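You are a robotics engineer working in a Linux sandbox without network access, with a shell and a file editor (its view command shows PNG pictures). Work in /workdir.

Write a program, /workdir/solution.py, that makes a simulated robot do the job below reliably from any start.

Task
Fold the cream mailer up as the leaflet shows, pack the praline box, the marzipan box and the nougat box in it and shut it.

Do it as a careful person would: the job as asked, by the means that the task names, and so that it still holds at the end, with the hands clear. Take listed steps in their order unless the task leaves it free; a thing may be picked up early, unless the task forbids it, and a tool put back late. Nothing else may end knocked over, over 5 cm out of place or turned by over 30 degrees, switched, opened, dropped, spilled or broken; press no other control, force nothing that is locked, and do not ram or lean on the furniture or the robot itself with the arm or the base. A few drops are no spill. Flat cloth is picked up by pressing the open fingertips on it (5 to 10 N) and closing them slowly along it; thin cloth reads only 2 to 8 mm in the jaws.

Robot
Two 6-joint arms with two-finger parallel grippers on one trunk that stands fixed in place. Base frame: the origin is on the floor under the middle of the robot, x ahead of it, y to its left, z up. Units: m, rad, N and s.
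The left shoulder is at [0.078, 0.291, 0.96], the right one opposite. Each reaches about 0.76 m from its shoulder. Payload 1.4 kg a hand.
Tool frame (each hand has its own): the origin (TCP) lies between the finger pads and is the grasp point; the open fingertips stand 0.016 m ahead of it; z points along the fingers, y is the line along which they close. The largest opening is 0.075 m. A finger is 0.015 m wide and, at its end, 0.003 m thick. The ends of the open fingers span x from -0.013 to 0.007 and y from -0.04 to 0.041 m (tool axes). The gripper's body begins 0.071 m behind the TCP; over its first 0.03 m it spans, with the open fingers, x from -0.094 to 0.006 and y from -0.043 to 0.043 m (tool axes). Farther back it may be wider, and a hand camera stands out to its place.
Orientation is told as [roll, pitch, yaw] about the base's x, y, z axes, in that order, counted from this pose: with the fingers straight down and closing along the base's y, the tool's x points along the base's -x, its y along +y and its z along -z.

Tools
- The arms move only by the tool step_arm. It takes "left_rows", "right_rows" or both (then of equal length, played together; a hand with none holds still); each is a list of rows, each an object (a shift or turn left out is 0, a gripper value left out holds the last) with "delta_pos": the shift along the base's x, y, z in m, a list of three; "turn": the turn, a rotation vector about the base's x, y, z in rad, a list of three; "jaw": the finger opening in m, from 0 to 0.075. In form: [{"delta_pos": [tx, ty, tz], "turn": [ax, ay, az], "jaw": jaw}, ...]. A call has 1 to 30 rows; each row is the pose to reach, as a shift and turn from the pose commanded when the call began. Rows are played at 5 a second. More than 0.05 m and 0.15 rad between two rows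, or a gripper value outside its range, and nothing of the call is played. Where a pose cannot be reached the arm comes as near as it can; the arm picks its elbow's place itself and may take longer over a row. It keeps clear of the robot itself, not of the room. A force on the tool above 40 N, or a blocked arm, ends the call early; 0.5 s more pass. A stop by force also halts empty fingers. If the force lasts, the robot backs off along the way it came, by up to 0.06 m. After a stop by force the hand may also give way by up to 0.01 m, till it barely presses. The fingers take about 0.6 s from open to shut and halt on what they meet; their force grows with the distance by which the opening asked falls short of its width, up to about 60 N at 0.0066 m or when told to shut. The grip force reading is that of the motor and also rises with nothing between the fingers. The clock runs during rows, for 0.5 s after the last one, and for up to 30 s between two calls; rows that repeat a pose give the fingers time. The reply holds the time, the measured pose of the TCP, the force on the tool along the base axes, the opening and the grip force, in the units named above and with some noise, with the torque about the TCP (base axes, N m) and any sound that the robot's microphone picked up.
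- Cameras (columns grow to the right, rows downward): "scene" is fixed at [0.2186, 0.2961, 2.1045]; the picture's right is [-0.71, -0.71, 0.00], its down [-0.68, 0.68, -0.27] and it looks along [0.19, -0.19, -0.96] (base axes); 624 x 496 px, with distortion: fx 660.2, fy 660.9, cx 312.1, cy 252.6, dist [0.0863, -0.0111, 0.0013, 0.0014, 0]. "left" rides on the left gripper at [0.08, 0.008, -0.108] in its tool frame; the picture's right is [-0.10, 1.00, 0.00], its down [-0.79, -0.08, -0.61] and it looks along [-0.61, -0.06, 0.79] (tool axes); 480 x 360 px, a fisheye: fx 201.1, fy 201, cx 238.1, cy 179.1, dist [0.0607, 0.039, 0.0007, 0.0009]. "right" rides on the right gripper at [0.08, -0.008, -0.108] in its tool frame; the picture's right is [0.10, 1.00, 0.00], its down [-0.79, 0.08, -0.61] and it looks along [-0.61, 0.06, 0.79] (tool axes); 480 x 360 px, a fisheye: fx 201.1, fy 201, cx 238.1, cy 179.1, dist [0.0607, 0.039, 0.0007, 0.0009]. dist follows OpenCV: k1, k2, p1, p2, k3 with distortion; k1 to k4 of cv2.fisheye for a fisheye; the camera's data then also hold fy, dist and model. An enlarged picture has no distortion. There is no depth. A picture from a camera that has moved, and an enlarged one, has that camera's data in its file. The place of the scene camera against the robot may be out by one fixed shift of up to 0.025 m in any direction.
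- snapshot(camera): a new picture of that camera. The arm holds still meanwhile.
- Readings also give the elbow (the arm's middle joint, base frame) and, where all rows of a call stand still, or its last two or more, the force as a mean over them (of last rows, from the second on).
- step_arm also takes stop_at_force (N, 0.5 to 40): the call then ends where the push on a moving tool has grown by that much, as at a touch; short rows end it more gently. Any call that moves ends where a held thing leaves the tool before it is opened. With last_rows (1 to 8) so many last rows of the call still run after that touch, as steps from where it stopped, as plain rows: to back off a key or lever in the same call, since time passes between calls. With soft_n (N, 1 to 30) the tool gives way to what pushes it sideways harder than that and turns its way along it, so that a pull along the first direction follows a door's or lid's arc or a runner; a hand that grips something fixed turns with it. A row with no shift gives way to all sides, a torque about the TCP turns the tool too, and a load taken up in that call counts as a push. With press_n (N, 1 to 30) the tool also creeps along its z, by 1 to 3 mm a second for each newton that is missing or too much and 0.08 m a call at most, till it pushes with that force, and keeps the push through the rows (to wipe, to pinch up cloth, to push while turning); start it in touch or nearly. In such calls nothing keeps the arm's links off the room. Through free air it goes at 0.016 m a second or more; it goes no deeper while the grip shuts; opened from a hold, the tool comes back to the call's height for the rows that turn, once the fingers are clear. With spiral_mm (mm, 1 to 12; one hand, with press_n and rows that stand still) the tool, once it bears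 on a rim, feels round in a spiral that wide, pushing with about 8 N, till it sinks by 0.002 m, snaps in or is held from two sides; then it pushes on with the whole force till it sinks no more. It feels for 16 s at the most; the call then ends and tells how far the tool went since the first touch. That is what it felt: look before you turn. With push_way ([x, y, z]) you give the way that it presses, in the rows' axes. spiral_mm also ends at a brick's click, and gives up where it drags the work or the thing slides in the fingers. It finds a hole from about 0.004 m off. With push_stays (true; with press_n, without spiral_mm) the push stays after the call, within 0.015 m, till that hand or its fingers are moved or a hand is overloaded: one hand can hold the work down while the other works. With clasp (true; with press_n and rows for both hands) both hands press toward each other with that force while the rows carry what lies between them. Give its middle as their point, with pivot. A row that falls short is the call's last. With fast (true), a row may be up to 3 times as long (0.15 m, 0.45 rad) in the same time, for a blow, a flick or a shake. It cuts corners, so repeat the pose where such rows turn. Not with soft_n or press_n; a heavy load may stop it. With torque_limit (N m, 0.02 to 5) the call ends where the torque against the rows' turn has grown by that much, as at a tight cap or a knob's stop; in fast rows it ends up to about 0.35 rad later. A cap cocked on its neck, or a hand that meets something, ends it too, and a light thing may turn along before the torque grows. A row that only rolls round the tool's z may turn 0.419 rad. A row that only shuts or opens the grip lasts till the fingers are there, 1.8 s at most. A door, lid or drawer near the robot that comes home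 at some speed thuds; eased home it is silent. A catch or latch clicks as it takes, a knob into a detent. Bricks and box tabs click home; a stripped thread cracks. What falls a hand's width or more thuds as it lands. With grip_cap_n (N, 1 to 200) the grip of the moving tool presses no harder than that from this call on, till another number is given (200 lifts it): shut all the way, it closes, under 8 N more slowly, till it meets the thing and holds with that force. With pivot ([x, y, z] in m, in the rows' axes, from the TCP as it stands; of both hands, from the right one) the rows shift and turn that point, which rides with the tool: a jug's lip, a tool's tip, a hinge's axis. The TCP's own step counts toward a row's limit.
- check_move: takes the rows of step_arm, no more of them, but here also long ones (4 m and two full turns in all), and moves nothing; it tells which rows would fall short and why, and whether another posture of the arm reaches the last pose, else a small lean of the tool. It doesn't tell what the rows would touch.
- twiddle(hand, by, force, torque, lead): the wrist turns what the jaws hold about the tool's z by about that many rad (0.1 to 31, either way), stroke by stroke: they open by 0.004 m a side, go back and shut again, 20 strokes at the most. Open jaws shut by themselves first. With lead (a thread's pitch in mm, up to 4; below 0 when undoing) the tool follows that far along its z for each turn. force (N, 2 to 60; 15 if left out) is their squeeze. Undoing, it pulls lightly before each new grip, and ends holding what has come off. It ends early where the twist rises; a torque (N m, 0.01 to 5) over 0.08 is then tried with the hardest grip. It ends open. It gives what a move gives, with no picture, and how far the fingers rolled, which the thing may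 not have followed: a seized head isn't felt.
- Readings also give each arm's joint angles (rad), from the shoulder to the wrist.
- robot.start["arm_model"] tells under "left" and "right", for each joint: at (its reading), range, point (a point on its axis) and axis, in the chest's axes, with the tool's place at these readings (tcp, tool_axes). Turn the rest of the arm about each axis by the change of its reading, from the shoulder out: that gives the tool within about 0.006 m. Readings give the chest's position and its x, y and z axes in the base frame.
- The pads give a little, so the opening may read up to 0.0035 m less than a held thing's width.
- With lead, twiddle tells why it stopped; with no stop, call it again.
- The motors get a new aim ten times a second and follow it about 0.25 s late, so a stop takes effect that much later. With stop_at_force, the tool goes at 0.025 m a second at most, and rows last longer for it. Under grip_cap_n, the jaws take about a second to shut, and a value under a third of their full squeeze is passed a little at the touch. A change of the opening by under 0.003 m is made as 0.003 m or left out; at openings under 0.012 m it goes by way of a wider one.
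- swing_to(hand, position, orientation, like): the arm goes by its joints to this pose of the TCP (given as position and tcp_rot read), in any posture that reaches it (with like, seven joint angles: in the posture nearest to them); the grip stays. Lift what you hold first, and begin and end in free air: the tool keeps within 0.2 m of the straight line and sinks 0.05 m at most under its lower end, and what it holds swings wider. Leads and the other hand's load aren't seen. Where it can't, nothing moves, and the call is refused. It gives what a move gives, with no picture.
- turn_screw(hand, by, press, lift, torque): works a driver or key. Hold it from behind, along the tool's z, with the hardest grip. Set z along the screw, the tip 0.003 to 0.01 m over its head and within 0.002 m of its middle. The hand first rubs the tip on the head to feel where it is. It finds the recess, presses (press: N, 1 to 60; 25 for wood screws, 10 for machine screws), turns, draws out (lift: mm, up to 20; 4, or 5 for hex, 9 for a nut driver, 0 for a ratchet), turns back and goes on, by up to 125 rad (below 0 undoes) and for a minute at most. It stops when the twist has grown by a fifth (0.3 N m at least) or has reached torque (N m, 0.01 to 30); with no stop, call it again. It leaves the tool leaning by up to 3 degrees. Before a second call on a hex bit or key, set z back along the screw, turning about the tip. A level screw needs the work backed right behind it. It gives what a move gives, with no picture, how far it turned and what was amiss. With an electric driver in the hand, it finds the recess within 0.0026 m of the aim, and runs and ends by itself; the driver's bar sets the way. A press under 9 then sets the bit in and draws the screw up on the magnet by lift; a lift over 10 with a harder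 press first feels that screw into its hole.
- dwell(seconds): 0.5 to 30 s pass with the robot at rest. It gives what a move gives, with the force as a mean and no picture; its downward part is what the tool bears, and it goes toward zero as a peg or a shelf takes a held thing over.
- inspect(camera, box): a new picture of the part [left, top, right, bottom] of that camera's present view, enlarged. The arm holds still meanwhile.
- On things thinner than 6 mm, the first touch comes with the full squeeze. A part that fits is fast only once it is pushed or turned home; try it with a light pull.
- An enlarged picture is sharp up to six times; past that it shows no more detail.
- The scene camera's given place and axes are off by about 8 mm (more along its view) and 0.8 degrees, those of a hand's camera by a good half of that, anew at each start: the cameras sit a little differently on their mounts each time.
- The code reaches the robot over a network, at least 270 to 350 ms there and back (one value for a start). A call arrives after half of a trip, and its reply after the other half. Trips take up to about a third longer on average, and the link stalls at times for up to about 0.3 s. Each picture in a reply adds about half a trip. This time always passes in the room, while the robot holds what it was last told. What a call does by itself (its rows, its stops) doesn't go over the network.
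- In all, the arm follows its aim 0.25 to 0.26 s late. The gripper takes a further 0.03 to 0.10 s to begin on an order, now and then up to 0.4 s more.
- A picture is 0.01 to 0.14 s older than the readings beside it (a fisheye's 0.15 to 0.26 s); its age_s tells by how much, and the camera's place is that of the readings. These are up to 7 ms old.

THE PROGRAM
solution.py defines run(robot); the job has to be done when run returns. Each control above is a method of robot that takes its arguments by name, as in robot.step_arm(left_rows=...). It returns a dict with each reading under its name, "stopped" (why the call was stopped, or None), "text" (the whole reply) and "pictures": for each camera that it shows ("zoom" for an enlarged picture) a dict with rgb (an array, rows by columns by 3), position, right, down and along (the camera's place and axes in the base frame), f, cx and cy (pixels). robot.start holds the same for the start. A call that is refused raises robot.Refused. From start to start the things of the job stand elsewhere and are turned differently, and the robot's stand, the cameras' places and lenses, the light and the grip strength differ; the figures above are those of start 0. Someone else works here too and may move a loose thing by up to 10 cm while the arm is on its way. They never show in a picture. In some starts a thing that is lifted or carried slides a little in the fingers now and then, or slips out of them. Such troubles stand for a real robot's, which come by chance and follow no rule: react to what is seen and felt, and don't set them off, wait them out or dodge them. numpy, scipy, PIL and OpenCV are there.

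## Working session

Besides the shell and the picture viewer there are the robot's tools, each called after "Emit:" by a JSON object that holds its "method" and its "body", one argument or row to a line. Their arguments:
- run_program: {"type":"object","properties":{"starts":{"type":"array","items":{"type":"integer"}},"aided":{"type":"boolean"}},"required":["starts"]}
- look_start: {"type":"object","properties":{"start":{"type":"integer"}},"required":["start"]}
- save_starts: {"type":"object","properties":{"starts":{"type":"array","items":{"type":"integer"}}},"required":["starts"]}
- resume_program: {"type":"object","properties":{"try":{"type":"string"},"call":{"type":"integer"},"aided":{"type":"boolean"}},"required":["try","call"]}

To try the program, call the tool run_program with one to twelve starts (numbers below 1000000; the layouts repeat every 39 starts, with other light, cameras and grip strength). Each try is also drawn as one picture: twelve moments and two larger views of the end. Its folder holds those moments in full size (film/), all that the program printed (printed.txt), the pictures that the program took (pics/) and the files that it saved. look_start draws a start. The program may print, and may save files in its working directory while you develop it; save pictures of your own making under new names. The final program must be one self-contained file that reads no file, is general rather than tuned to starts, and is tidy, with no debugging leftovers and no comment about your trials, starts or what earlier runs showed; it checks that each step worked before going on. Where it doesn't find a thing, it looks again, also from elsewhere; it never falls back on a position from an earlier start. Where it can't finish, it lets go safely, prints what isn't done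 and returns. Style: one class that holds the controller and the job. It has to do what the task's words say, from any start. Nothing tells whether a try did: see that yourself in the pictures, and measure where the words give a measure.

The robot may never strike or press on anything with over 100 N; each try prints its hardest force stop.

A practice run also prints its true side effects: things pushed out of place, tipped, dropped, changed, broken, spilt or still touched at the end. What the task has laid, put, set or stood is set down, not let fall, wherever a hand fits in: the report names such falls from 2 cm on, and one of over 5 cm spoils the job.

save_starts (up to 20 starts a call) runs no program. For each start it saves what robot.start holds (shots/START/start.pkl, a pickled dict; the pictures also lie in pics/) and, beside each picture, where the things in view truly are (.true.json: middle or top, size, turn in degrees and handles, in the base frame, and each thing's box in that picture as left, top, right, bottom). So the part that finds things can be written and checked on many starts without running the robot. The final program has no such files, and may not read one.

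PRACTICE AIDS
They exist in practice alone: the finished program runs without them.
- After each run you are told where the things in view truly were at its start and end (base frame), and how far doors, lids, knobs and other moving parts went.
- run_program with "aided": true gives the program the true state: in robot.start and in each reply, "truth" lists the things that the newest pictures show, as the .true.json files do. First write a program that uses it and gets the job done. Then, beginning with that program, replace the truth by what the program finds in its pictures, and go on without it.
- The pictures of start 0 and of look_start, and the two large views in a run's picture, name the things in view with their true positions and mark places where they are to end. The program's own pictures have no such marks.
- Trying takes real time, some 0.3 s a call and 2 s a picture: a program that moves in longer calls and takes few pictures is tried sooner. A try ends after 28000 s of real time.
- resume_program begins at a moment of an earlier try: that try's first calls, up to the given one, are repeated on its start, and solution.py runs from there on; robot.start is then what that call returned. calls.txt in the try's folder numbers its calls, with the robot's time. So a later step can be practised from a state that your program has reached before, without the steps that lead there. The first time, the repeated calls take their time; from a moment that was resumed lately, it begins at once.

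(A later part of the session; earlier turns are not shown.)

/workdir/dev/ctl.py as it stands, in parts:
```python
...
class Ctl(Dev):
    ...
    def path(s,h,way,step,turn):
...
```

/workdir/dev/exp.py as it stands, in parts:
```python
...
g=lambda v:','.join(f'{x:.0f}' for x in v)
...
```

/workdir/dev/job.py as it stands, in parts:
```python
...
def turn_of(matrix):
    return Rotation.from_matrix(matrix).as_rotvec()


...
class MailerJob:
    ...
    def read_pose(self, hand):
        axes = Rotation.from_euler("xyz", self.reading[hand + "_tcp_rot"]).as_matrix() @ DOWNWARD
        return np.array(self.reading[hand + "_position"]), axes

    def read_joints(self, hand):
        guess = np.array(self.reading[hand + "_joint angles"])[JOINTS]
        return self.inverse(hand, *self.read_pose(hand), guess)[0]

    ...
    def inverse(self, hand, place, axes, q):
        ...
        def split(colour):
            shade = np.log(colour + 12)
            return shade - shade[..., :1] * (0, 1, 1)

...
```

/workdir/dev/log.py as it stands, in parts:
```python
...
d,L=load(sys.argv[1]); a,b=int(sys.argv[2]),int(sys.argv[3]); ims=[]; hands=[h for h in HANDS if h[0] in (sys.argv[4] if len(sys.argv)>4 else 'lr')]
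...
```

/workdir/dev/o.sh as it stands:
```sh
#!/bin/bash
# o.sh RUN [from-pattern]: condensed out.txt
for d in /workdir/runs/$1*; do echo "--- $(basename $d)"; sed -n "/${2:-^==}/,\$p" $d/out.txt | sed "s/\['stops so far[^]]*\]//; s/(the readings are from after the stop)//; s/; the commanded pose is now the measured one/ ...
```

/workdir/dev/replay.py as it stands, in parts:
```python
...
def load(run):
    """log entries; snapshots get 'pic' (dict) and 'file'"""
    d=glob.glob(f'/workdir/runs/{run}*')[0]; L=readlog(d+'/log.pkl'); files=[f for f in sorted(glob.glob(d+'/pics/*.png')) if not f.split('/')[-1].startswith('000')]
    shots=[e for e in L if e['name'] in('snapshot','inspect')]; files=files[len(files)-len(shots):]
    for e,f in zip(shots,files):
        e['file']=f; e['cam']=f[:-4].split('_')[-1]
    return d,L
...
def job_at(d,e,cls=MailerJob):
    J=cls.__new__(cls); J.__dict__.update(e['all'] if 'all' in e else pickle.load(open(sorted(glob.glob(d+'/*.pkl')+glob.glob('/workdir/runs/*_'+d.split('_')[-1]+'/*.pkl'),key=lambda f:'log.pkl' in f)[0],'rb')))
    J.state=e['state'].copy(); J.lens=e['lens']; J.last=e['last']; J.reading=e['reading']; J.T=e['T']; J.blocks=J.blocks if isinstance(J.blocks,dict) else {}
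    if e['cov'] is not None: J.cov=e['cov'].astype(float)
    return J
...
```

View /workdir/runs/063_start0/film.png

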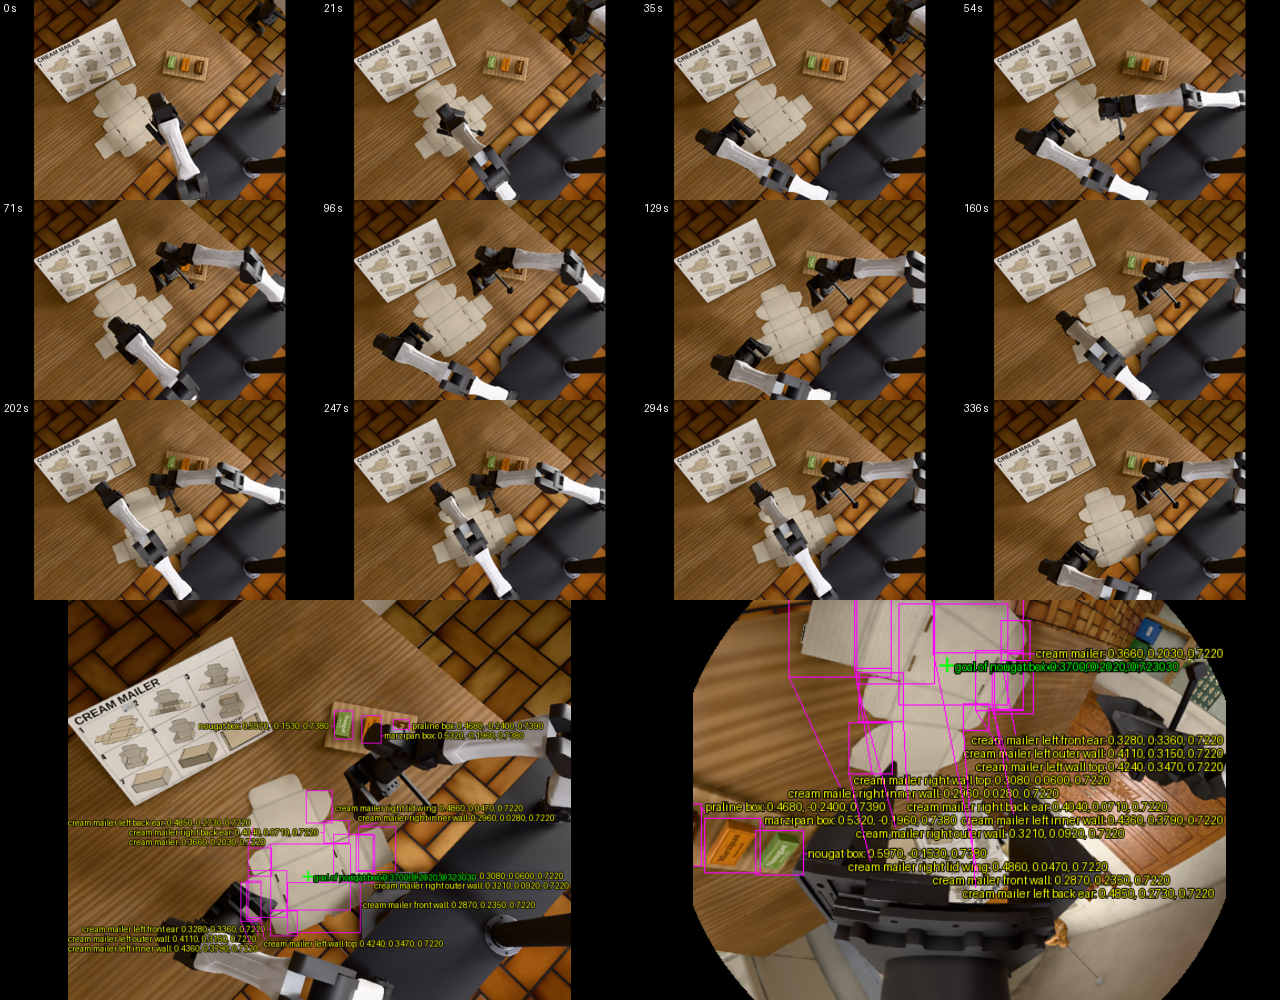

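```bash
cd /workdir; cat > /tmp/b.py <<'EOF'
import sys,re,os; sys.path.insert(0,'/workdir/dev')
from replay import *
rows=[]
for d in sorted(glob.glob('/workdir/runs/0[3-6]*')):
    if not os.path.exists(d+'/log.pkl'): continue
    run=os.path.basename(d)
    try: d,L=load(run)
    except Exception as x: continue
    J=None; prev=None
    for e in L:
        if e['name']!='step_arm': continue
        try:
            if J is None: J=job_at(d,e,X)
        except Exception: break
        J.reading=dict(J.reading,**e['reply']); st=e['reply']['stopped'] or ''
        for h in HANDS:
            ps,Rs=e['sent'][h]; pr,Rr=J.read_pose(h); dist=np.linalg.norm(ps-pr)*1000
            hit='blocked' in st and h in st
            if (dist>66 and not st) or hit:
                q=J.read_joints(h); qs=J.inverse(h,ps,Rs,q)[0]; moved=None if prev is None else (pr-np.array(prev['reply'][h+'_position']))*1000
                cm=None if prev is None else (ps-prev['sent'][h][0])*1000
                rows.append((hit,dist,run,e['call'],h[0],g((ps-pr)*1000),np.degrees(np.linalg.norm(turn_of(Rs@Rr.T))),g((qs-q)*1000),g(moved) if moved is not None else '',g(cm) if cm is not None else '',g(J.reading[h+'_ft_force']),re.findall(r'row (\d+)',st), e['reply']['clock']-(prev['reply']['clock'] if prev else 0)))
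        prev=e
pickle.dump(rows,open('/tmp/rows.pkl','wb'))
f=lambda r:print(f"{r[1]:.0f} {r[2][:3]}/{r[2][9:]}#{r[3]}{r[4]} d={r[5]} {r[6]:.0f}° dq={r[7]} mv={r[8]} cm={r[9]} F={r[10]} {r[11] or ''} {r[12]:.1f}s")
print('BLOCKED'); [f(r) for r in rows if r[0]]
N=[r for r in rows if not r[0]]; print('NOT',len(N)); seen=set()
for r in sorted(N,key=lambda r:-r[1]):
    if r[1]>74 and r[9]!='0,0,0' and r[9]!='-0,-0,-0' and len(seen)<28 and (k:=(r[2],r[4],round(r[1]/8))) not in seen: seen.add(k); f(r)
EOF
python3 /tmp/b.py
```

```text
BLOCKED
145 036/12#98r d=-88,-28,-111 30° dq=52,91,49,316,-126,91 mv=3,0,8 cm=-15,-12,-30 F=1,-1,2 ['7'] 3.3s
166 036/12#100r d=-77,-55,-136 34° dq=31,91,64,415,-45,55 mv=-18,16,-6 cm=-7,-11,-31 F=-1,-2,4 ['12'] 4.3s
129 037/12#61r d=36,94,80 24° dq=49,-70,-38,-285,-132,68 mv=-4,-9,6 cm=13,15,60 F=0,-1,0 ['4'] 2.2s
100 038/12#61r d=29,74,61 18° dq=41,-54,-37,-207,-99,57 mv=-3,-7,7 cm=14,14,55 F=-0,-0,0 ['4'] 2.2s
171 042/12#138r d=-73,-88,-128 27° dq=7,163,63,214,166,-27 mv=-6,-3,-50 cm=-76,-94,-174 F=-1,-0,2 ['11'] 3.5s
84 053/0#57r d=14,64,52 15° dq=39,-40,-37,-146,-92,48 mv=-3,-6,3 cm=-3,1,2 F=0,1,-1 ['4'] 2.2s
88 053/0#73r d=18,64,58 16° dq=37,-52,-28,-163,-86,38 mv=-4,-7,5 cm=19,17,64 F=1,0,0 ['4'] 2.2s
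98 055/12#37l d=-78,-54,-21 22° dq=-2,109,84,188,-4,-2 mv=-8,-6,4 cm=-8,-5,3 F=1,1,1 ['4'] 2.3s
104 055/12#68l d=-35,-27,-95 6° dq=2,189,84,-168,-7,1 mv=-2,-1,10 cm=-4,-3,-7 F=-0,1,3 ['4'] 1.9s
186 055/12#78l d=-124,-89,-106 30° dq=1,186,105,235,-5,3 mv=8,5,13 cm=-14,-10,-7 F=-2,-1,7 ['4'] 1.6s
85 056/0#56r d=18,62,55 15° dq=33,-47,-33,-153,-89,48 mv=-2,-6,5 cm=18,14,61 F=-0,-0,0 ['4'] 2.1s
87 056/0#72r d=18,62,59 15° dq=37,-53,-33,-150,-77,40 mv=-2,-7,4 cm=19,15,65 F=-0,0,0 ['4'] 2.2s
82 058/0#56r d=19,60,53 15° dq=35,-51,-27,-148,-87,46 mv=-2,-5,5 cm=17,14,59 F=1,1,0 ['4'] 2.2s
81 058/0#73r d=19,60,51 14° dq=37,-44,-31,-152,-80,42 mv=-2,-5,10 cm=18,15,63 F=1,1,-1 ['4'] 2.2s
87 058/0#90r d=22,61,57 15° dq=35,-54,-30,-161,-81,39 mv=-3,-6,8 cm=18,16,67 F=1,2,-1 ['4'] 2.3s
82 063/0#65r d=28,59,50 15° dq=31,-44,-32,-174,-71,46 mv=-4,-7,6 cm=15,14,55 F=1,-0,0 ['4'] 2.4s
82 063/0#83r d=27,56,54 14° dq=33,-57,-34,-145,-54,41 mv=-4,-7,2 cm=17,16,60 F=-0,0,-1 ['4'] 2.1s
78 063/0#101r d=28,50,53 14° dq=25,-56,-34,-136,-50,32 mv=-4,-7,4 cm=19,18,65 F=0,-0,1 ['4'] 2.1s
119 063/23#103r d=-53,-74,-77 20° dq=2,91,51,205,95,-37 mv=5,9,-43 cm=-50,-68,-118 F=1,1,-0 ['17'] 4.7s
119 063/23#117r d=-66,-65,-75 20° dq=12,86,66,191,35,-24 mv=8,11,8 cm=-8,6,5 F=0,1,0 ['17'] 4.8s
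112 063/7#130r d=-50,-68,-74 19° dq=3,80,59,178,67,-32 mv=0,5,-47 cm=-47,-64,-115 F=0,0,1 ['17'] 4.7s
NOT 494
217 063/12#136l d=61,186,93 92° dq=-1090,209,-637,682,-800,387 mv=-8,38,57 cm=54,223,147 F=-0,0,-1  2.8s
153 055/12#77l d=-102,-74,-86 25° dq=2,143,96,189,-7,2 mv=-2,-1,-3 cm=-14,-10,-8 F=-4,-2,28  1.7s
140 032/12#28r d=-62,-67,-107 19° dq=2,143,77,106,84,-27 mv= cm= F=-3,-2,20  68.8s
140 031/12#28r d=-62,-67,-107 19° dq=2,143,76,106,84,-27 mv= cm= F=-3,-2,20  68.8s
140 030/12#28r d=-62,-67,-106 19° dq=2,144,73,108,83,-26 mv= cm= F=-3,-3,21  68.8s
137 055/12#76l d=-90,-65,-81 22° dq=1,130,85,166,-7,1 mv=-3,-2,-5 cm=-14,-10,-9 F=-5,-2,26  1.7s
132 062/19#170r d=-54,-70,-98 18° dq=-7,163,80,75,-29,-6 mv=-7,-2,-18 cm=-59,-64,-104 F=-1,2,23  3.7s
128 061/19#195r d=-52,-62,-100 17° dq=-7,174,65,52,-52,-2 mv=-7,-1,-8 cm=-59,-64,-105 F=-1,1,24  3.7s
126 052/12#116r d=-53,-69,-90 18° dq=4,132,67,109,58,-26 mv=-6,-5,-55 cm=-60,-79,-142 F=-2,-1,21  3.1s
126 047/12#227r d=-46,-58,-102 18° dq=2,164,80,62,30,-7 mv=-2,-2,-5 cm=-19,-24,-32 F=2,1,24  1.9s
125 063/5#182r d=-57,-76,-82 20° dq=2,117,65,158,51,-21 mv=-2,-0,-49 cm=-58,-79,-127 F=-1,-0,17  4.2s
124 055/12#75l d=-79,-58,-76 20° dq=1,118,75,149,-7,2 mv=-2,-0,-1 cm=-13,-9,-10 F=-4,-2,25  1.6s
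123 062/19#192r d=-51,-65,-91 17° dq=-4,155,70,72,-30,-6 mv=-8,-1,-20 cm=-58,-63,-103 F=-1,-2,22  3.7s
123 063/23#131r d=-56,-69,-85 17° dq=2,126,89,79,41,-22 mv=-2,-2,-45 cm=-66,-84,-134 F=-2,-4,24  4.2s
121 063/7#140r d=-55,-71,-81 18° dq=2,117,70,130,33,-15 mv=-1,1,-45 cm=-60,-79,-127 F=0,-2,20  4.3s
120 061/19#241r d=-51,-60,-91 17° dq=-4,157,64,64,-45,-2 mv=-7,-2,-15 cm=-58,-63,-105 F=-0,-1,23  3.6s
118 058/19#165r d=-29,-63,-95 17° dq=-8,146,59,69,129,-12 mv=-6,0,-14 cm=-34,-60,-97 F=-1,1,20  3.7s
117 053/12#149r d=-45,-69,-84 14° dq=5,91,151,-3,79,-54 mv=1,2,-36 cm=-53,-75,-133 F=-4,-5,28  3.1s
115 058/19#108r d=-50,-71,-76 19° dq=-0,101,56,163,41,-23 mv=-5,-1,-51 cm=-55,-75,-123 F=1,1,15  4.3s
114 056/19#63l d=3,0,114 1° dq=-4,-157,-206,347,1,-5 mv=-0,0,-0 cm=-1,2,60 F=-0,1,0  1.1s
113 063/5#187r d=-60,-64,-72 18° dq=11,101,55,162,16,-17 mv=-1,1,0 cm=-3,13,10 F=1,-1,15  4.2s
113 062/19#199r d=-31,-57,-93 16° dq=-1,144,61,57,112,-0 mv=-4,-5,-14 cm=-33,-61,-97 F=2,0,21  3.7s
111 063/23#136r d=-59,-56,-75 16° dq=13,106,87,76,8,-17 mv=-0,1,1 cm=-3,14,10 F=0,-3,20  3.8s
111 063/7#144r d=-58,-60,-73 17° dq=12,99,71,123,3,-12 mv=-0,1,1 cm=-4,12,9 F=0,-2,17  4.3s
110 052/12#120r d=-54,-57,-77 16° dq=11,106,62,113,27,-21 mv=-1,1,1 cm=-1,13,14 F=1,0,16  3.8s
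107 055/12#74l d=-68,-49,-68 17° dq=2,101,63,130,-4,1 mv=-1,-0,-1 cm=-13,-9,-11 F=-3,-3,23  1.9s
107 053/12#156r d=-49,-58,-76 13° dq=17,76,147,-2,56,-47 mv=-1,0,0 cm=-4,11,8 F=1,-4,24  4.4s
107 058/19#112r d=-53,-61,-70 17° dq=8,89,52,159,11,-20 mv=-1,1,1 cm=-4,11,7 F=3,-0,12  4.3s
```

```bash
cd /workdir; cat > /tmp/c.py <<'EOF'
import pickle,numpy as np
R=pickle.load(open('/tmp/rows.pkl','rb')); v=lambda s:np.array([float(x) for x in s.split(',')])
N=[r for r in R if not r[0] and r[8] and r[1]<200]
f=lambda r:print(f"{r[1]:.0f} {r[2][:3]}/{r[2][9:]}#{r[3]}{r[4]} d={r[5]} {r[6]:.0f}° dq={r[7]} mv={r[8]} cm={r[9]} F={r[10]} {r[12]:.1f}s")
act=[r for r in N if np.abs(v(r[9])).max()>0]
print(len(act))
for lo,hi in ((0,4),(4,7),(7,10),(10,13),(13,16)):
    print('F',lo,hi)
    for r in sorted([r for r in act if lo<=np.linalg.norm(v(r[10]))<hi],key=lambda r:-r[1])[:4]: f(r)
print('by dq4'); [f(r) for r in sorted(act,key=lambda r:v(r[7])[3])[:6]]
EOF
python3 /tmp/c.py
```

```text
146
F 0 4
114 056/19#63l d=3,0,114 1° dq=-4,-157,-206,347,1,-5 mv=-0,0,-0 cm=-1,2,60 F=-0,1,0 1.1s
81 056/19#51l d=3,-4,81 2° dq=13,-129,-120,231,18,-8 mv=0,0,0 cm=-1,1,60 F=-1,1,2 1.1s
79 056/19#66r d=4,1,79 3° dq=-11,-56,-207,236,-22,20 mv=0,0,0 cm=8,3,70 F=3,2,-0 1.1s
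F 4 7
81 056/19#54r d=4,1,81 2° dq=-3,-71,-186,225,-3,-2 mv=-0,0,0 cm=6,2,67 F=4,3,-1 1.1s
77 039/12#62r d=22,54,50 13° dq=31,-49,-34,-135,-65,37 mv=1,1,9 cm=15,15,55 F=-2,-6,-2 1.7s
75 053/19#79r d=23,53,47 12° dq=32,-21,-89,-83,-50,35 mv=0,1,7 cm=-1,1,3 F=-1,-6,-1 1.7s
74 052/12#54r d=16,54,48 12° dq=35,-41,-38,-119,-69,33 mv=1,1,8 cm=16,15,56 F=-1,-6,-3 1.8s
F 7 10
97 058/12#128r d=-49,-53,-65 16° dq=7,68,50,163,34,-28 mv=-0,1,0 cm=-5,8,5 F=2,2,9 4.4s
96 063/12#116r d=-49,-52,-64 16° dq=8,68,50,158,31,-28 mv=-0,0,1 cm=-5,7,5 F=2,0,9 4.3s
82 040/12#111r d=-48,-27,-60 16° dq=20,62,21,178,-65,28 mv=-13,5,-13 cm=-6,-2,-18 F=1,-4,9 2.9s
81 040/12#109r d=-55,-21,-55 16° dq=29,46,37,156,-96,38 mv=-30,11,-8 cm=-46,-8,-39 F=4,-1,8 3.3s
F 10 13
107 058/19#112r d=-53,-61,-70 17° dq=8,89,52,159,11,-20 mv=-1,1,1 cm=-4,11,7 F=3,-0,12 4.3s
103 036/12#96r d=-71,-16,-73 21° dq=47,63,48,189,-104,66 mv=-17,4,-4 cm=-43,-11,-42 F=5,-4,11 3.1s
102 058/12#124r d=-44,-60,-70 17° dq=2,74,56,159,70,-31 mv=-1,0,-52 cm=-45,-63,-117 F=2,2,10 4.3s
101 063/12#110r d=-44,-59,-69 16° dq=1,74,57,150,64,-31 mv=-0,0,-51 cm=-45,-63,-117 F=1,1,10 4.3s
F 13 16
115 058/19#108r d=-50,-71,-76 19° dq=-0,101,56,163,41,-23 mv=-5,-1,-51 cm=-55,-75,-123 F=1,1,15 4.3s
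113 063/5#187r d=-60,-64,-72 18° dq=11,101,55,162,16,-17 mv=-1,1,0 cm=-3,13,10 F=1,-1,15 4.2s
100 055/12#35l d=-80,-56,-23 22° dq=-1,100,78,204,-6,-4 mv=-6,-5,0 cm=-8,-6,3 F=7,5,13 1.7s
99 040/12#115r d=-45,-46,-75 20° dq=16,78,27,228,23,17 mv=-2,1,-10 cm=-1,-4,-9 F=-2,-6,13 2.3s
by dq4
81 055/12#23l d=66,47,0 18° dq=-3,25,-35,-305,-1,1 mv=7,4,0 cm=9,6,6 F=-8,-6,12 1.3s
78 055/12#22l d=64,45,-5 17° dq=-1,28,-32,-300,1,1 mv=4,3,0 cm=9,6,5 F=-8,-6,12 1.3s
72 055/12#21l d=58,41,-10 16° dq=-1,31,-26,-283,1,3 mv=1,1,0 cm=9,6,5 F=-6,-5,12 1.3s
78 037/12#60r d=19,71,27 16° dq=46,9,-33,-221,-102,51 mv=-2,13,-22 cm=17,87,10 F=-9,-14,5 4.2s
73 063/7#83r d=24,52,45 13° dq=27,-47,-27,-144,-64,35 mv=1,1,10 cm=15,13,54 F=1,-6,-2 1.7s
72 063/23#56r d=27,51,43 13° dq=25,-46,-31,-142,-57,35 mv=1,1,10 cm=13,12,48 F=-3,-7,-2 1.7s
```

```bash
cd /workdir
dev/o.sh 063_start12 "raising the back wall" 175 | sed 's/ LLW=[-0-9]*?//; s/ RLW[=0-9+?-]*$//; s/ LLW[0-9+?-]*//; s/ r=[0-9] F=/ F=/' | grep -v "^swing back\|^side"
```

```text
--- 063_start12
== #80 229s raising the back wall
back 162.0 [113.6 171.3 0. ] [-1. -0.3 0. ] [-30. -34. 4.]
#84 r fit93 365,194,-112 e-5,1,0
#89 peak 162,-62,-15,-75,-75 270s r=110,-12,92 e=-2,-5,16 F=-9.9,0.4,-16.0 w=2 | 361,198,-112 BW=146 RBE=-26 LBE=-26 L=-44
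#91 peak 162,-62,-15,-75,-75 302s r=110,-12,90 e=-3,-6,14 F=-8.8,0.6,-15.6 w=2 | 361,198,-112 BW=148 RBE=-32 LBE=-32 L=-46
#97 l fit79 411,198,-91 e-4,1,-0 BW82+5 RBE-16-2 LBE-16-7 L-22-8
crease [420. 200. -92.] 75.0 [-40. -72. 4.] [-37.3 -48.6 79. ]
#101 peak 75 346s r=112,-123,168 e=-2,-1,-3 F=3.8,-4.3,1.6 w=2 | 374,194,-95 tilt63 FW=63 BW=92 RBE=-16 LBE=-16 L=-21
#108 lr fit88 412,193,-88 e-5,4,0 FW26-1? BW83+1? RBE-16+0 LBE-16-1 L-23-2
== #108 369s raising the front wall
front [0.3 1. 0. ] 76 112 hold [64. -8. 4.] [ 53.3 -32.3 78.2]
#112 l fit82 413,194,-88 e-4,1,0 FW26+0 BW83-1 RBE-16-1 LBE-16+2? L-23+0
#116 peak 76 398s l=-30,-67,54 e=-0,0,4 F=0.1,3.4,-0.3 w=32 | 417,194,-90 FW=72 BW=82 RBE=-16 LBE=-16? L=-23
#121 peak 417s l=-31,-29,49 e=-1,8,7 F=0.6,-1.3,-7.8 w=2 | 422,196,-89 FW=110 BW=82 RBE=-16 LBE=-16 L=-23
#128 lr fit86 422,197,-89 e-6,3,1 FW59-2? BW82+1? RBE-16-0 LBE-16-0 L-23-1
== #128 434s holding the front wall for the right side
#131 l fit80 422,197,-89 e-6,1,1 FW59+4 BW82-1 RBE-16-2 LBE-16-0? L-23+0
 tight way left 202.0
#141 lr fit87 440,144,-89 e-4,1,-0 FW61-0? BW80+0? RBE-16-0 LBE-16-1 L-23-1
#143 l fit61 440,144,-89 e-4,3,-0 FW61+1 BW80-1 RBE-16-0? LBE-16-1 L-23+1
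#150 r fit92 442,143,-89 e-6,4,1 FW88+0 BW79-0 RBE-16+0? LBE-16-1 L-23-0
== #150 526s turning the right front ear in
swing right front ear 78,-18,60 78,-18,60 78,-18,60 79,-0,62 78,18,60 78,18,60 78,18,60 78,18,60
#152 r fit79 442,143,-89 e-8,6,0 FW88-0 BW79+0 RBE-16+1? LBE-16-1 L-23+0
#158 peak 156 552s r=50,-37,34 e=1,-2,-2 F=0.0,-0.8,-0.0 w=0 | 442,143,-89 FW=88 RFE=160 BW=79 RBE=-16 LBE=-16 L=-23?
#161 r fit86 442,143,-89 e-6,4,-0 FW88+0 RFE89-5 BW79-0 RBE-16+1? LBE-16-2 L-23-0
== #161 561s turning the right back ear in
swing right back ear 47,-0,88 47,-0,88 64,-0,77 64,-0,77 64,-0,77 64,-0,77 47,-20,86 46,-39,80 46,-39,80
#163 r fit82 442,143,-89 e-7,2,-0 FW88+0 RFE89-4 BW79+0 RBE-16+0 LBE-16-2? L-23-1?
#175 peak 156,77 596s r=47,43,41 e=-3,1,2 F=0.7,-3.5,1.7 w=0 | 438,151,-88 FW=90 RFE=89 BW=127 LBE=-16? L=-23
#178 r fit81 437,149,-89 e-6,3,1 FW90+0 RFE89-5 BW84-1 LBE-16-2 L-21+0
== #178 605s turning the right back ear in
swing right back ear 47,-0,88 47,20,86 64,0,77 64,-0,77 64,-0,77 64,-19,75 62,-37,69 62,-37,69
#180 r fit75 437,149,-89 e-5,-1,0 FW90-1 RFE89-3 BW84-1 LBE-16-2 L-21+0?
#189 peak 156,77 635s r=51,37,31 e=2,-4,-7 F=-1.8,-1.7,-1.0 w=0 | 433,149,-88 FW=91 RFE=89 BW=127 LBE=-16? L=-24
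#192 r fit82 432,148,-89 e-6,4,0 FW91-0 RFE89-3 BW85-1 RBE4+0? LBE-16+0 L-22+1
== #192 643s turning the right back ear in
swing right back ear 64,-0,77 64,-0,77 64,-0,77 64,-0,77 64,-0,77 47,-20,86 46,-39,80 46,-39,80
#194 r fit76 433,148,-89 e-6,0,0 FW90-2 RFE89-4 BW84-0 RBE4+0 LBE-16+0 L-22-0?
#202 peak 156,77 672s r=51,42,35 e=2,1,-3 F=0.8,-0.3,1.4 w=0 | 435,148,-89 FW=90 RFE=89 BW=70 RBE=151 LBE=-16? L=-22
#205 r fit82 435,148,-89 e-7,3,1 FW90+0 RFE89-5 BW70+0 RBE87-3 LBE-16-1 L-22-0
== #205 680s rolling the right side up
#207 r fit73 435,148,-89 e-5,-0,1 FW90+0 RFE89-5 BW70+0 RBE87-4 LBE-16-1 L-22+0?
#210 peak 98 697s r=122,66,112 e=-1,-1,-1 F=-1.0,1.8,0.6 w=0 | 436,148,-88 FW=90 RFE=89 BW=92 RBE=87 LBE=-16 L=-22
#213 r fit82 436,148,-88 e-6,3,-0 FW90+0 RFE89-5 BW85-0 RBE87-3 LBE-16-0 L-22+0
roll (-15, -15, 20)
#218 peak 723s r=199,-16,20 e=0,-1,0 F=-0.1,-0.1,-0.1 w=0 | 440,148,-89 tilt8 FW=88 RFE=89 LOW=3 BW=84 RBE=87 LWT=4 LBE=-16 L=-22?
#221 peak 90,88,72 737s r=63,-13,27 e=-0,2,3 F=1.2,0.2,-2.2 w=35 | 439,149,-88 FW=89 RFE=90 ROW=90 RWT=90 RIW=64 BW=84 RBE=90 LBE=-16 L=-22?
#222 peak 742s r=87,-13,23 e=2,2,13 F=-1.5,1.1,-7.7 w=9 | 440,150,-88 FW=89 RFE=90 ROW=90 RWT=70 RIW=110 BW=84 RBE=90 LBE=-16 L=-22?
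#225 r fit80 440,149,-88 e-5,1,-0 FW89+1 RFE89-5 ROW51-1 RWT50-12? RIW63+12 BW84-0 RBE87-3 LBE-16+1 L-22-0
== #225 750s rolling the right side up
#227 r fit82 440,149,-88 e-5,-0,0 FW89+1 RFE89-7 ROW51-4? RWT50-19 RIW63+17 BW84-0 RBE87-3 LBE-16+1 L-22+1?
#231 peak 98 772s r=123,58,115 e=-0,-1,-0 F=-1.1,1.1,-0.0 w=0 | 440,149,-88 FW=89 RFE=89 ROW=51 RWT=50 RIW=63 BW=92 RBE=88 LBE=-16 L=-22?
#234 r fit81 440,149,-88 e-7,3,0 FW89+1 RFE89-8 ROW51-2? RWT50-20? RIW63+17 BW85-0 RBE87-3 LBE-16+1 L-22+0
roll (-15, -15, 20)
#242 peak 801s r=96,-15,78 e=-0,0,-1 F=2.0,-1.1,0.3 w=68 | 440,148,-88 FW=89 RFE=89 ROW=51 RWT=50 RIW=63 BW=85 RBE=87 LBE=-16 L=-22?
#245 peak 90,88,72 812s r=70,-16,21 e=6,-1,-3 F=0.9,-0.0,-0.4 w=29 | 440,148,-88 FW=88 RFE=89 ROW=89 RWT=71 RIW=92 BW=85 RBE=89 LBE=-16 L=-22?
#246 peak 817s r=89,-15,17 e=4,0,7 F=-1.1,0.6,-5.1 w=9 | 440,148,-88 FW=88 RFE=90 ROW=90 RWT=68 RIW=112 BW=85 RBE=90 LBE=-16 L=-22?
#249 r fit84 440,148,-88 e-4,1,-0 FW88+1 RFE89-8 ROW52-1? RWT50-26? RIW66+26 BW85-0 RBE87-3 LBE-16+1 L-22+0
== #249 826s rolling the right side up
#251 r fit76 440,148,-88 e-5,0,-0 FW88+1 RFE89-9 ROW52-3? RWT50-28 RIW66+26 BW85-1 RBE87-3 LBE-16+1 L-22+1?
#253 peak 98 843s r=123,57,114 e=-0,-1,-1 F=-1.2,0.8,0.3 w=0 | 440,148,-88 FW=89 RFE=89 ROW=51 RWT=50 RIW=66 BW=92 RBE=88 LBE=-16 L=-22?
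#256 r fit83 440,148,-88 e-7,3,-0 FW89+1 RFE89-10 ROW51-1? RWT50-30? RIW66+27 BW85-0 RBE87-3 LBE-16-1 L-22-0
roll (-15, -15, 20)
#262 peak 868s r=100,-15,84 e=0,-0,-1 F=1.1,-0.1,0.7 w=68 | 440,148,-88 FW=88 RFE=89 ROW=51 RWT=50 RIW=66 BW=85 RBE=87 LBE=-16 L=-22?
#265 peak 90,88,72 880s r=71,-17,18 e=8,-2,-6 F=0.9,-0.1,0.5 w=29 | 440,148,-88 FW=88 RFE=89 ROW=89 RWT=71 RIW=96 BW=86 RBE=89 LBE=-16 L=-22?
#266 peak 884s r=89,-15,17 e=4,-0,7 F=-1.2,0.9,-6.1 w=9 | 440,148,-88 FW=88 RFE=90 ROW=90 RWT=68 RIW=112 BW=86 RBE=90 LBE=-16 L=-22?
#269 r fit64 440,148,-88 e-4,1,-0 FW88+0 RFE89-10 ROW52-4? RWT49-1? RIW66+44 BW85-0 RBE86-2 LBE-16+1 L-22-0
LEFT rolling the right side up 893.2
```

```bash
cd /workdir; python3 dev/log.py 063_start12 162 175 r 2>&1 | sed 's/ft=[-0-9,]* //; s/LBE=[-0-9?]* //; s/FW=[0-9]* RFE=[0-9]* //' | cut -c1-120; cat > /tmp/f.sh <<'EOF'
#!/bin/bash
/workdir/dev/o.sh "$1" "$2" ${4:-165} | sed "/${3:-^LEFT}/q" | sed 's/ LLW=[-0-9]*?*//; s/ RLW[=0-9+?-]*$//; s/ LLW[0-9+?-]*//; s/ r=[0-9] F=/ F=/; s/ [A-Z]*=[-0-9]*?//g; s/ L[=0-9+?-]*\( \|$\)/ /' | grep -v "^swing back\|^side"
EOF
cp /tmp/f.sh dev/f.sh; chmod +x dev/f.sh; dev/f.sh 063_start7 "rolling the right" "turning the left"
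```

```text
162  r=140,95,69 e=1,1,2 F=-2,1,-2 w=0  442,143,-89 BW=79 RBE=-16 L=-23
164  r=117,96,29 e=-1,2,2 F=-2,1,-2 w=0  442,143,-89 BW=79 RBE=-16 L=-23
165  r=118,93,20 e=0,-2,-7 F=-1,0,-0 w=0  442,143,-89 BW=79 RBE=-16 L=-23
166  r=118,93,25 e=0,-1,-2 F=-1,0,-0 w=0  442,143,-89 BW=79 RBE=-16 L=-23
167  r=118,95,26 e=-0,0,-2 F=-0,0,0 w=0  442,143,-89 BW=79 RBE=-16 L=-23
168  r=127,48,40 e=1,-1,6 F=1,-1,2 w=0  442,143,-89 BW=96 RBE=16 L=-23
169  r=121,42,38 e=9,20,3 F=-2,-3,1 w=0  442,142,-90 BW=98 RBE=18 L=-23
170  r=86,27,41 e=4,10,2 F=-4,-2,1 w=0  438,145,-89 BW=127 L=-22 RLW=-6
171  r=51,43,46 e=-2,6,7 F=-6,2,-4 w=0  438,151,-88 BW=125 L=-20 RLW=43
172  r=47,46,42 e=-2,5,4 F=-5,1,-4 w=0  438,151,-88 BW=126 L=-21 RLW=43
173  r=47,45,42 e=-2,4,3 F=-4,0,-3 w=0  438,151,-88 BW=126 L=-22 RLW=42
174  r=47,44,41 e=-2,3,3 F=-3,-1,-3 w=0  438,151,-88 BW=127 L=-22 RLW=41
175  r=47,43,41 e=-3,1,2 F=-3,-1,-2 w=0  438,151,-88 BW=127 L=-23 RLW=41
--- 063_start7
== #198 653s rolling the right side up
#200 r fit85 395,106,-90 e5,2,1 LBE-40+2 FW87+0 BW81-0 RBE93-4 RFE96-3
#206 peak 98 673s r=121,76,121 e=-1,1,12 F=-9.3,9.7,-0.2 w=0 | 395,106,-90 LBE=-40 FW=87 BW=92 RLW=11 RBE=93 RFE=96
#209 r fit86 395,106,-89 e5,2,0 LBE-40+2 FW87+1 BW92-0 RLW7+0? RBE93-1 RFE96+1
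roll (-5, -22, 20)
#217 peak 703s r=200,-9,20 e=1,-4,0 F=-5.2,3.1,-0.7 w=0 | 392,106,-91 tilt7 LBE=-40 LWT=4 LOW=3 FW=87 BW=92 RBE=93 RFE=96
#220 peak 90,88,72 717s r=67,-5,22 e=4,0,-1 F=1.3,-0.1,-0.6 w=35 | 389,106,-89 FW=89 BW=90 RLW=7 RBE=92 ROW=89 RWT=98 RFE=91 RIW=61
#221 peak 721s r=88,-5,21 e=3,-0,11 F=-1.5,2.1,-9.1 w=9 | 389,106,-89 FW=89 BW=90 RLW=7 RBE=90 ROW=90 RWT=69 RFE=90 RIW=111
#224 r fit76 389,106,-89 e8,1,-0 LBE-40+2 FW89+1 BW90+0 RLW7+0? RBE89+2? ROW51-2? RWT54-21? RFE90+7 RIW62+13
== #224 729s rolling the right side up
roll (-15, -15, 20)
#231 peak 752s r=94,-15,75 e=0,0,-1 F=-1.7,0.5,1.1 w=68 | 389,103,-90 FW=88 BW=90 RLW=7 RBE=89 ROW=51 RWT=54 RFE=90 RIW=62
#234 peak 90,88,72 763s r=75,-18,16 e=12,-3,-7 F=0.5,-0.0,0.8 w=30 | 389,103,-90 FW=88 BW=90 RLW=7 RBE=89 ROW=89 RWT=78 RFE=89 RIW=92
#235 peak 768s r=90,-18,15 e=5,-3,5 F=-1.1,1.1,-6.7 w=9 | 390,102,-90 FW=88 BW=90 RLW=7 RBE=90 ROW=90 RWT=69 RFE=90 RIW=111
#238 r fit77 390,102,-90 e7,2,1 LBE-40+2 FW88+1 BW90+0 RLW7+1? RBE90+2? ROW90-0 RWT70+5 RFE90+8 RIW109+3
== #238 776s pressing the right side home
#244 peak 793s r=86,-10,67 e=5,-2,0 F=-1.1,0.7,-18.5 w=0 | 390,102,-90 FW=88 BW=90 RLW=7 RBE=90 ROW=90 RWT=70 RFE=90 RIW=107
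#247 r fit79 390,102,-90 e7,2,1 LBE-40+2 FW88+0 BW90+1 RLW7+1? RBE90+2? ROW90+0 RWT70+17 RFE90+8 RIW107-14
#250 peak 813s r=85,14,67 e=4,-4,0 F=0.6,-1.4,-14.4 w=0 | 390,102,-90 FW=88 BW=90 RLW=7 RBE=90 ROW=90 RWT=70 RFE=90 RIW=107
#253 r fit65 390,102,-90 e7,2,0 LBE-40+2 FW88+1 BW90+0 RLW7+0? RBE90+2? ROW90+8 RWT70+24 RFE90+8 RIW107-20
#259 peak 836s r=87,-26,67 e=6,-2,-0 F=-0.6,0.1,-18.5 w=0 | 390,102,-90 FW=88 BW=90 RLW=7 RBE=90 ROW=90 RWT=71 RFE=90 RIW=105
#262 r fit79 390,102,-90 e7,2,0 LBE-40+2 FW88+0 BW90+1 RLW7+1? RBE90+2? ROW90+0 RWT70+18 RFE90+8 RIW106-13
#267 lr fit68 391,103,-90 e7,1,0 LBE-40+1? 
== #267 853s holding the front wall for the left side
#269 r fit59 391,103,-90 e4,5,0 LBE-40+1? 
#276 l fit95 391,102,-91 e7,3,0 LBE-40+1? 
== #276 877s turning the left front ear in
```

```bash
cd /workdir; dev/f.sh 063_start23 "holding the front wall for the right" "rolling the left" 170 | grep -v "^#[0-9]* [lr]* fit.*e.*XX"
```

```text
--- 063_start23
== #147 465s holding the front wall for the right side
#149 l fit69 439,200,-95 e8,4,0 FW63+3 BW81+0 LBE-37+1 RBE-37+1?
#157 r fit90 441,200,-95 e7,7,0 FW88+0 BW81-0 LBE-37+1 RBE-37+1?
== #157 498s turning the right front ear in
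swing right front ear 78,-18,60 78,-18,60 78,-18,60 79,-0,62 78,18,60 78,18,60 78,18,60 78,18,60
#159 r fit78 441,200,-95 e3,11,0 FW88-1 BW81+1 LBE-37+1 RBE-37+4?
#170 peak 156 529s r=88,-69,10 e=39,-34,-25 r=12 F=-1.1,-5.0,6.7 w=0 | 442,204,-96 FW=88 RFE=90 BW=81 LBE=-37 RBE=-37
#173 r fit88 454,208,-94 e7,7,0 FW86+1 RFE49-3 BW81-1 LBE-37+1 RBE-37+1?
== #173 538s turning the right front ear in
swing right front ear 64,19,75 64,19,75 64,19,75 64,19,75 64,19,75 64,19,75
#175 r fit82 454,208,-94 e8,6,0 FW86-1 RFE49-3 BW81-0 LBE-37+1 RBE-37+1
#182 peak 156 562s r=52,-35,35 e=2,-1,-2 F=-7.3,0.9,-6.0 w=0 | 454,207,-94 FW=86 RFE=152 BW=81 LBE=-37 RBE=-37
#185 r fit88 453,207,-94 e5,9,1 FW86+1 RFE81-3 BW81-1 LBE-37+1 RBE-37+1?
== #185 570s turning the right back ear in
swing right back ear 64,-19,75 64,0,77 64,-0,77 64,-0,77 64,-0,77 64,-0,77 64,-0,77 64,-19,75 62,-37,69 62,-37,69
#187 r fit84 453,207,-94 e5,8,1 FW86-1 RFE81-2 BW81-0 LBE-37+1? RBE-37+1
#198 peak 156,77 605s r=47,40,40 e=-2,-1,1 F=-10.1,6.0,-8.8 w=0 | 453,207,-94 FW=86 RFE=81 BW=80 RBE=162
#201 r fit87 453,207,-94 e5,8,0 FW86+1 RFE80-1 BW80-1 LBE-37+1 RBE94-2
== #201 613s rolling the right side up
#203 r fit88 453,207,-94 e8,5,0 FW86-0 RFE80-2 BW80-1 LBE-37+1 RBE94-3
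#210 peak 98 634s r=120,72,121 e=-3,1,11 F=-11.7,10.0,2.9 w=0 | 453,206,-94 FW=86 BW=92 LBE=-37 RBE=94
#213 r fit91 453,206,-94 e5,9,0 FW86+1 RFE80-2 BW91-1 LBE-37+1 RBE94-2
Setback in rolling the right side up: the right hand cannot roll its side up.
#221 lr fit83 456,206,-95 e6,8,1 FW65-1? RFE80-2 BW90+0? LBE-37+1? RBE94-1
== #221 661s holding the front wall for the right side
#223 l fit69 456,206,-95 e6,4,-0 FW65+5 RFE80-6 BW90-3 LBE-37-0 RBE94+2?
#231 r fit88 396,141,-89 e8,3,-0 tilt1 FW86+1 RFE80-3 BW88-0 LBE-37-1 RBE94-2
== #231 691s rolling the right side up
roll (-15, -15, 36)
#238 peak 709s r=199,-22,36 e=0,-7,0 F=-7.7,4.8,0.8 w=0 | 393,142,-90 tilt8 FW=87 RFE=80 LOW=3 ROW=3 LWT=5 BW=88 LBE=-37 RBE=94
#241 peak 90,88,72 723s r=65,-18,25 e=2,-3,1 F=1.1,0.8,-2.8 w=35 | 393,141,-90 FW=87 RFE=90 RIW=62 ROW=90 RWT=98 BW=87 RBE=91
#242 peak 727s r=85,-17,21 e=0,-3,11 F=-1.1,1.7,-9.6 w=8 | 394,141,-90 FW=87 RFE=90 RIW=109 ROW=90 RWT=71 BW=86 RBE=90
#245 r fit77 394,140,-90 e7,5,0 FW87+1 RFE90-10 RIW99+11 ROW90-1 RWT80-4 BW86-0 LBE-37-1 RBE90+3?
== #245 736s pressing the right side home
#251 peak 754s r=88,-7,66 e=7,0,-1 F=-0.4,0.7,-17.4 w=0 ['heard: click, click', 'stops so far: 2'] | 394,140,-90 FW=87 RFE=90 RIW=97 ROW=90 RWT=82 BW=88 
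#254 r fit75 394,140,-90 e8,5,0 FW87+1 RFE90-8 RIW97-3 ROW90-1 RWT82+4 BW88-0 LBE-37-1 RBE90+3?
#259 lr fit84 394,140,-90 e5,7,1 LBE-37+1 
== #259 772s holding the front wall for the left side
#261 r fit65 394,140,-90 e2,7,0 LBE-37+1? 
#269 l fit86 386,142,-93 e6,6,1 tilt2 LBE-37-1? 
== #269 798s turning the left front ear in
swing left front ear -46,-39,80 -46,-39,80 -64,-19,75 -64,-19,75 -64,0,77 -64,19,75 -64,19,75 -64,19,75
#271 l fit64 386,142,-93 e7,8,1 tilt2 LBE-37-2? 
#280 peak 156 827s l=-46,-29,38 e=4,6,3 F=-2.1,1.5,0.4 w=0 | 388,140,-94 tilt3 FW=89 LFE=150 RFE=90 RIW=97 ROW=90 RWT=82 BW=88 LBE=-37 RBE=90
#283 l fit78 388,140,-94 e4,6,1 tilt3 LFE84-2 LBE-37-3? 
== #283 836s turning the left back ear in
swing left back ear -47,-0,88 -47,20,86 -47,20,86 -64,19,75 -64,-0,77 -64,-0,77 -64,-0,77 -47,0,88 -47,-20,86 -46,-39,80
#286 l fit55 387,140,-94 e5,7,1 tilt3 LFE84-0? LBE-37-3 
#298 peak 156 876s l=-62,49,35 e=-13,15,0 F=-3.0,-0.1,2.2 w=0 | 388,139,-94 tilt3 FW=89 LFE=84 RFE=90 RIW=97 ROW=90 RWT=82 BW=88 LBE=-32 RBE=90
#301 l fit79 388,139,-94 e4,7,1 tilt3 LFE84-1 LBE-32-1? 
== #301 885s turning the left back ear in
swing left back ear -47,-0,88 -47,20,86 -64,19,75 -64,19,75 -64,-0,77 -64,-0,77 -64,-0,77 -47,-20,86 -46,-39,80
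#304 l fit56 388,139,-93 e4,7,-0 tilt3 LFE84-1? LBE-32+0 
#316 peak 156 920s l=-64,50,36 e=-15,17,1 F=-1.1,1.6,0.8 w=0 | 388,139,-94 tilt2 FW=87 LFE=84 RFE=90 RIW=97 ROW=90 RWT=82 BW=88 LBE=-32 RBE=90
#319 l fit86 388,139,-93 e4,7,-0 tilt2 LFE84-1 LBE-32+0? 
== #319 930s turning the left back ear in
swing left back ear -47,-0,88 -47,20,86 -64,19,75 -64,19,75 -64,-0,77 -64,-0,77 -64,-0,77 -47,-20,86 -46,-39,80
#322 l fit64 388,139,-93 e4,6,-0 tilt2 LFE84+0 LBE-32-0 
#334 peak 156 968s l=-58,45,37 e=-8,12,2 F=-1.0,2.0,0.5 w=0 | 388,138,-94 tilt2 FW=87 LFE=84 RFE=90 RIW=97 ROW=90 RWT=82 BW=89 LBE=169 RBE=90
#337 l fit85 388,138,-94 e3,7,1 tilt2 LFE84-1 LBE99-1 
== #337 977s rolling the left side up
```

```bash
cd /workdir; dev/f.sh 063_start5 "raising the back wall" "raising the front" 170; dev/f.sh 063_start7 "turning the right front" "rolling the right" 170; grep -h "^front\|^back\|^crease" runs/063*/out.txt | cut -c1-100
```

```text
--- 063_start5
== #105 295s raising the back wall
back 162.0 [114.5 159. 0. ] [-0.9 -0.4 0. ] [ 0. -34. 4.]
#109 r fit85 345,201,-117 e-2,3,1
#114 peak 162,-62,-15,-75,-75 336s r=112,-9,71 e=-1,-5,8 F=-8.5,0.0,-17.1 w=2 | 342,202,-118 BW=156 RBE=-62
#116 peak 162,-62,-15,-75,-75 368s r=112,-9,69 e=-2,-5,5 F=-6.5,0.2,-15.5 w=2 | 342,202,-118 BW=159 RBE=-73
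#122 l fit91 413,196,-92 e1,4,1 BW87+1 LBE0-40? RBE-41+3
crease [420. 200. -92.] 75.0 [-65. -82. 4.] [-37.3 -48.6 79. ]
#126 peak 75 409s r=112,-118,153 e=-3,-3,-3 F=4.1,-4.4,2.9 w=2 | 375,186,-101 tilt57 BW=102 LBE=-42 RBE=-41 FW=57
#134 lr fit88 406,181,-81 e0,6,1 BW92+0? LBE-41+1 RBE-41+1 FW16-1?
== #134 435s creasing the front wall
#143 lr fit87 419,197,-93 e1,5,1 BW89+0? LBE-41+1 RBE-41+1 FW17-1?
#145 r fit56 419,197,-93 e3,6,-1 BW89+0 LBE-41+1? RBE-41+0 FW17-1?
#150 l fit89 419,197,-92 e2,5,1 BW87+1 LBE-41+1? RBE-41+0 FW17-2
crease [420. 200. -92.] 67.5 [-40. -72. 4.] [ 19.9 -49.6 84.5]
#154 peak 68 523s r=119,-79,177 e=2,24,10 F=3.7,-7.9,2.8 w=2 ['the left forearm leant on something, up to 8 N'] | 394,185,-99 tilt48 BW=79 RBE=-41 FW=48
#162 lr fit90 417,192,-91 e1,6,1 BW82+1? LBE-41+1? RBE-41+1 FW16-1?
== #162 547s creasing the front wall
#164 r fit64 417,192,-91 e1,3,1 BW82+1 LBE-41+1? RBE-41+0 FW16-1?
#169 l fit89 422,195,-92 e1,4,0 BW81+1 LBE-41+1? RBE-41-0 FW16-2
crease [420. 200. -92.] 75.0 [-40. -82. 4.] [-37.3 -48.6 79. ]
#173 peak 75 585s r=107,-106,153 e=-1,6,0 F=2.4,-4.7,1.5 w=2 | 387,196,-94 tilt65 BW=92 LBE=-41 RBE=-41 FW=64
#180 lr fit90 416,197,-91 e1,6,1 BW81+1? LBE-41+1 RBE-41+1 FW26-2?
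== #180 608s raising the front wall
--- 063_start7
== #164 567s turning the right front ear in
swing right front ear 78,-18,60 78,-18,60 78,-18,60 79,-0,62 78,18,60 78,18,60 78,18,60 78,18,60
#166 r fit58 395,106,-89 e5,5,0 LBE-40+2 FW87-0 BW81+0 RBE-41+2?
#177 peak 156 598s r=56,-42,29 e=7,-6,-6 F=5.0,-2.0,6.8 w=0 | 396,106,-89 LBE=-40 FW=87 BW=81 RBE=-40 RFE=166
#180 r fit82 395,106,-89 e5,3,0 LBE-40+2 FW87+1 BW81-0 RBE-40+1? RFE96-2
== #180 608s turning the right back ear in
swing right back ear 64,19,75 64,19,75 64,19,75 64,19,75 64,0,77 64,-0,77 64,-0,77 64,-19,75 62,-37,69 62,-37,69
#183 r fit82 395,106,-89 e2,4,1 LBE-40+2? FW87-1 BW81+1 RBE-40+1 RFE96-1
#195 peak 156,77 645s r=46,41,40 e=-3,-0,1 F=-3.7,2.1,-2.5 w=0 | 395,106,-90 FW=87 BW=81 RBE=162 RFE=96
#198 r fit87 395,106,-90 e4,3,1 LBE-40+2 FW87+1 BW81-0 RBE93-2 RFE96-1
== #198 653s rolling the right side up
back 162.0 [113.6 171.3   0. ] [-1.  -0.3  0. ] [-30. -34.   4.]
crease [420. 200. -92.] 75.0 [-40. -72.   4.] [-37.3 -48.6  79. ]
front [0.3 1.  0. ] 76 112 hold [64. -8.  4.] [ 53.3 -32.3  78.2]
back 162.0 [114.5 159.    0. ] [-0.9 -0.4  0. ] [  0. -34.   4.]
crease [420. 200. -92.] 75.0 [-40. -82.   4.] [-37.3 -48.6  79. ]
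front [0.3 1.  0. ] 76 112 hold [64. -8.  4.] [ 53.3 -32.3  78.2]
front [0.3 1.  0. ] 76 112 hold [64. -8.  4.] [ 53.3 -32.3  78.2]
front [0.4 0.9 0. ] 76 118 hold [64. -8.  4.] [ 38.3 -33.3  86.2]
back 162.0 [114.5 159.    0. ] [-0.9 -0.4  0. ] [  0. -34.   4.]
crease [420. 200. -92.] 75.0 [-65. -82.   4.] [-37.3 -48.6  79. ]
crease [420. 200. -92.] 67.5 [-40. -72.   4.] [ 19.9 -49.6  84.5]
crease [420. 200. -92.] 75.0 [-40. -82.   4.] [-37.3 -48.6  79. ]
front [0.4 0.9 0. ] 76 112 hold [64. -8.  4.] [ 38.3 -33.3  86.2]
back 162.0 [114.5 159.    0. ] [-0.9 -0.4  0. ] [-30. -34.   4.]
crease [420. 200. -92.] 75.0 [-40. -82.   4.] [-37.3 -48.6  79. ]
front [0.3 1.  0. ] 76 112 hold [64. -8.  4.] [ 53.3 -32.3  78.2]
front [0.4 0.9 0. ] 76 112 hold [64. -8.  4.] [ 38.3 -33.3  86.2]
```

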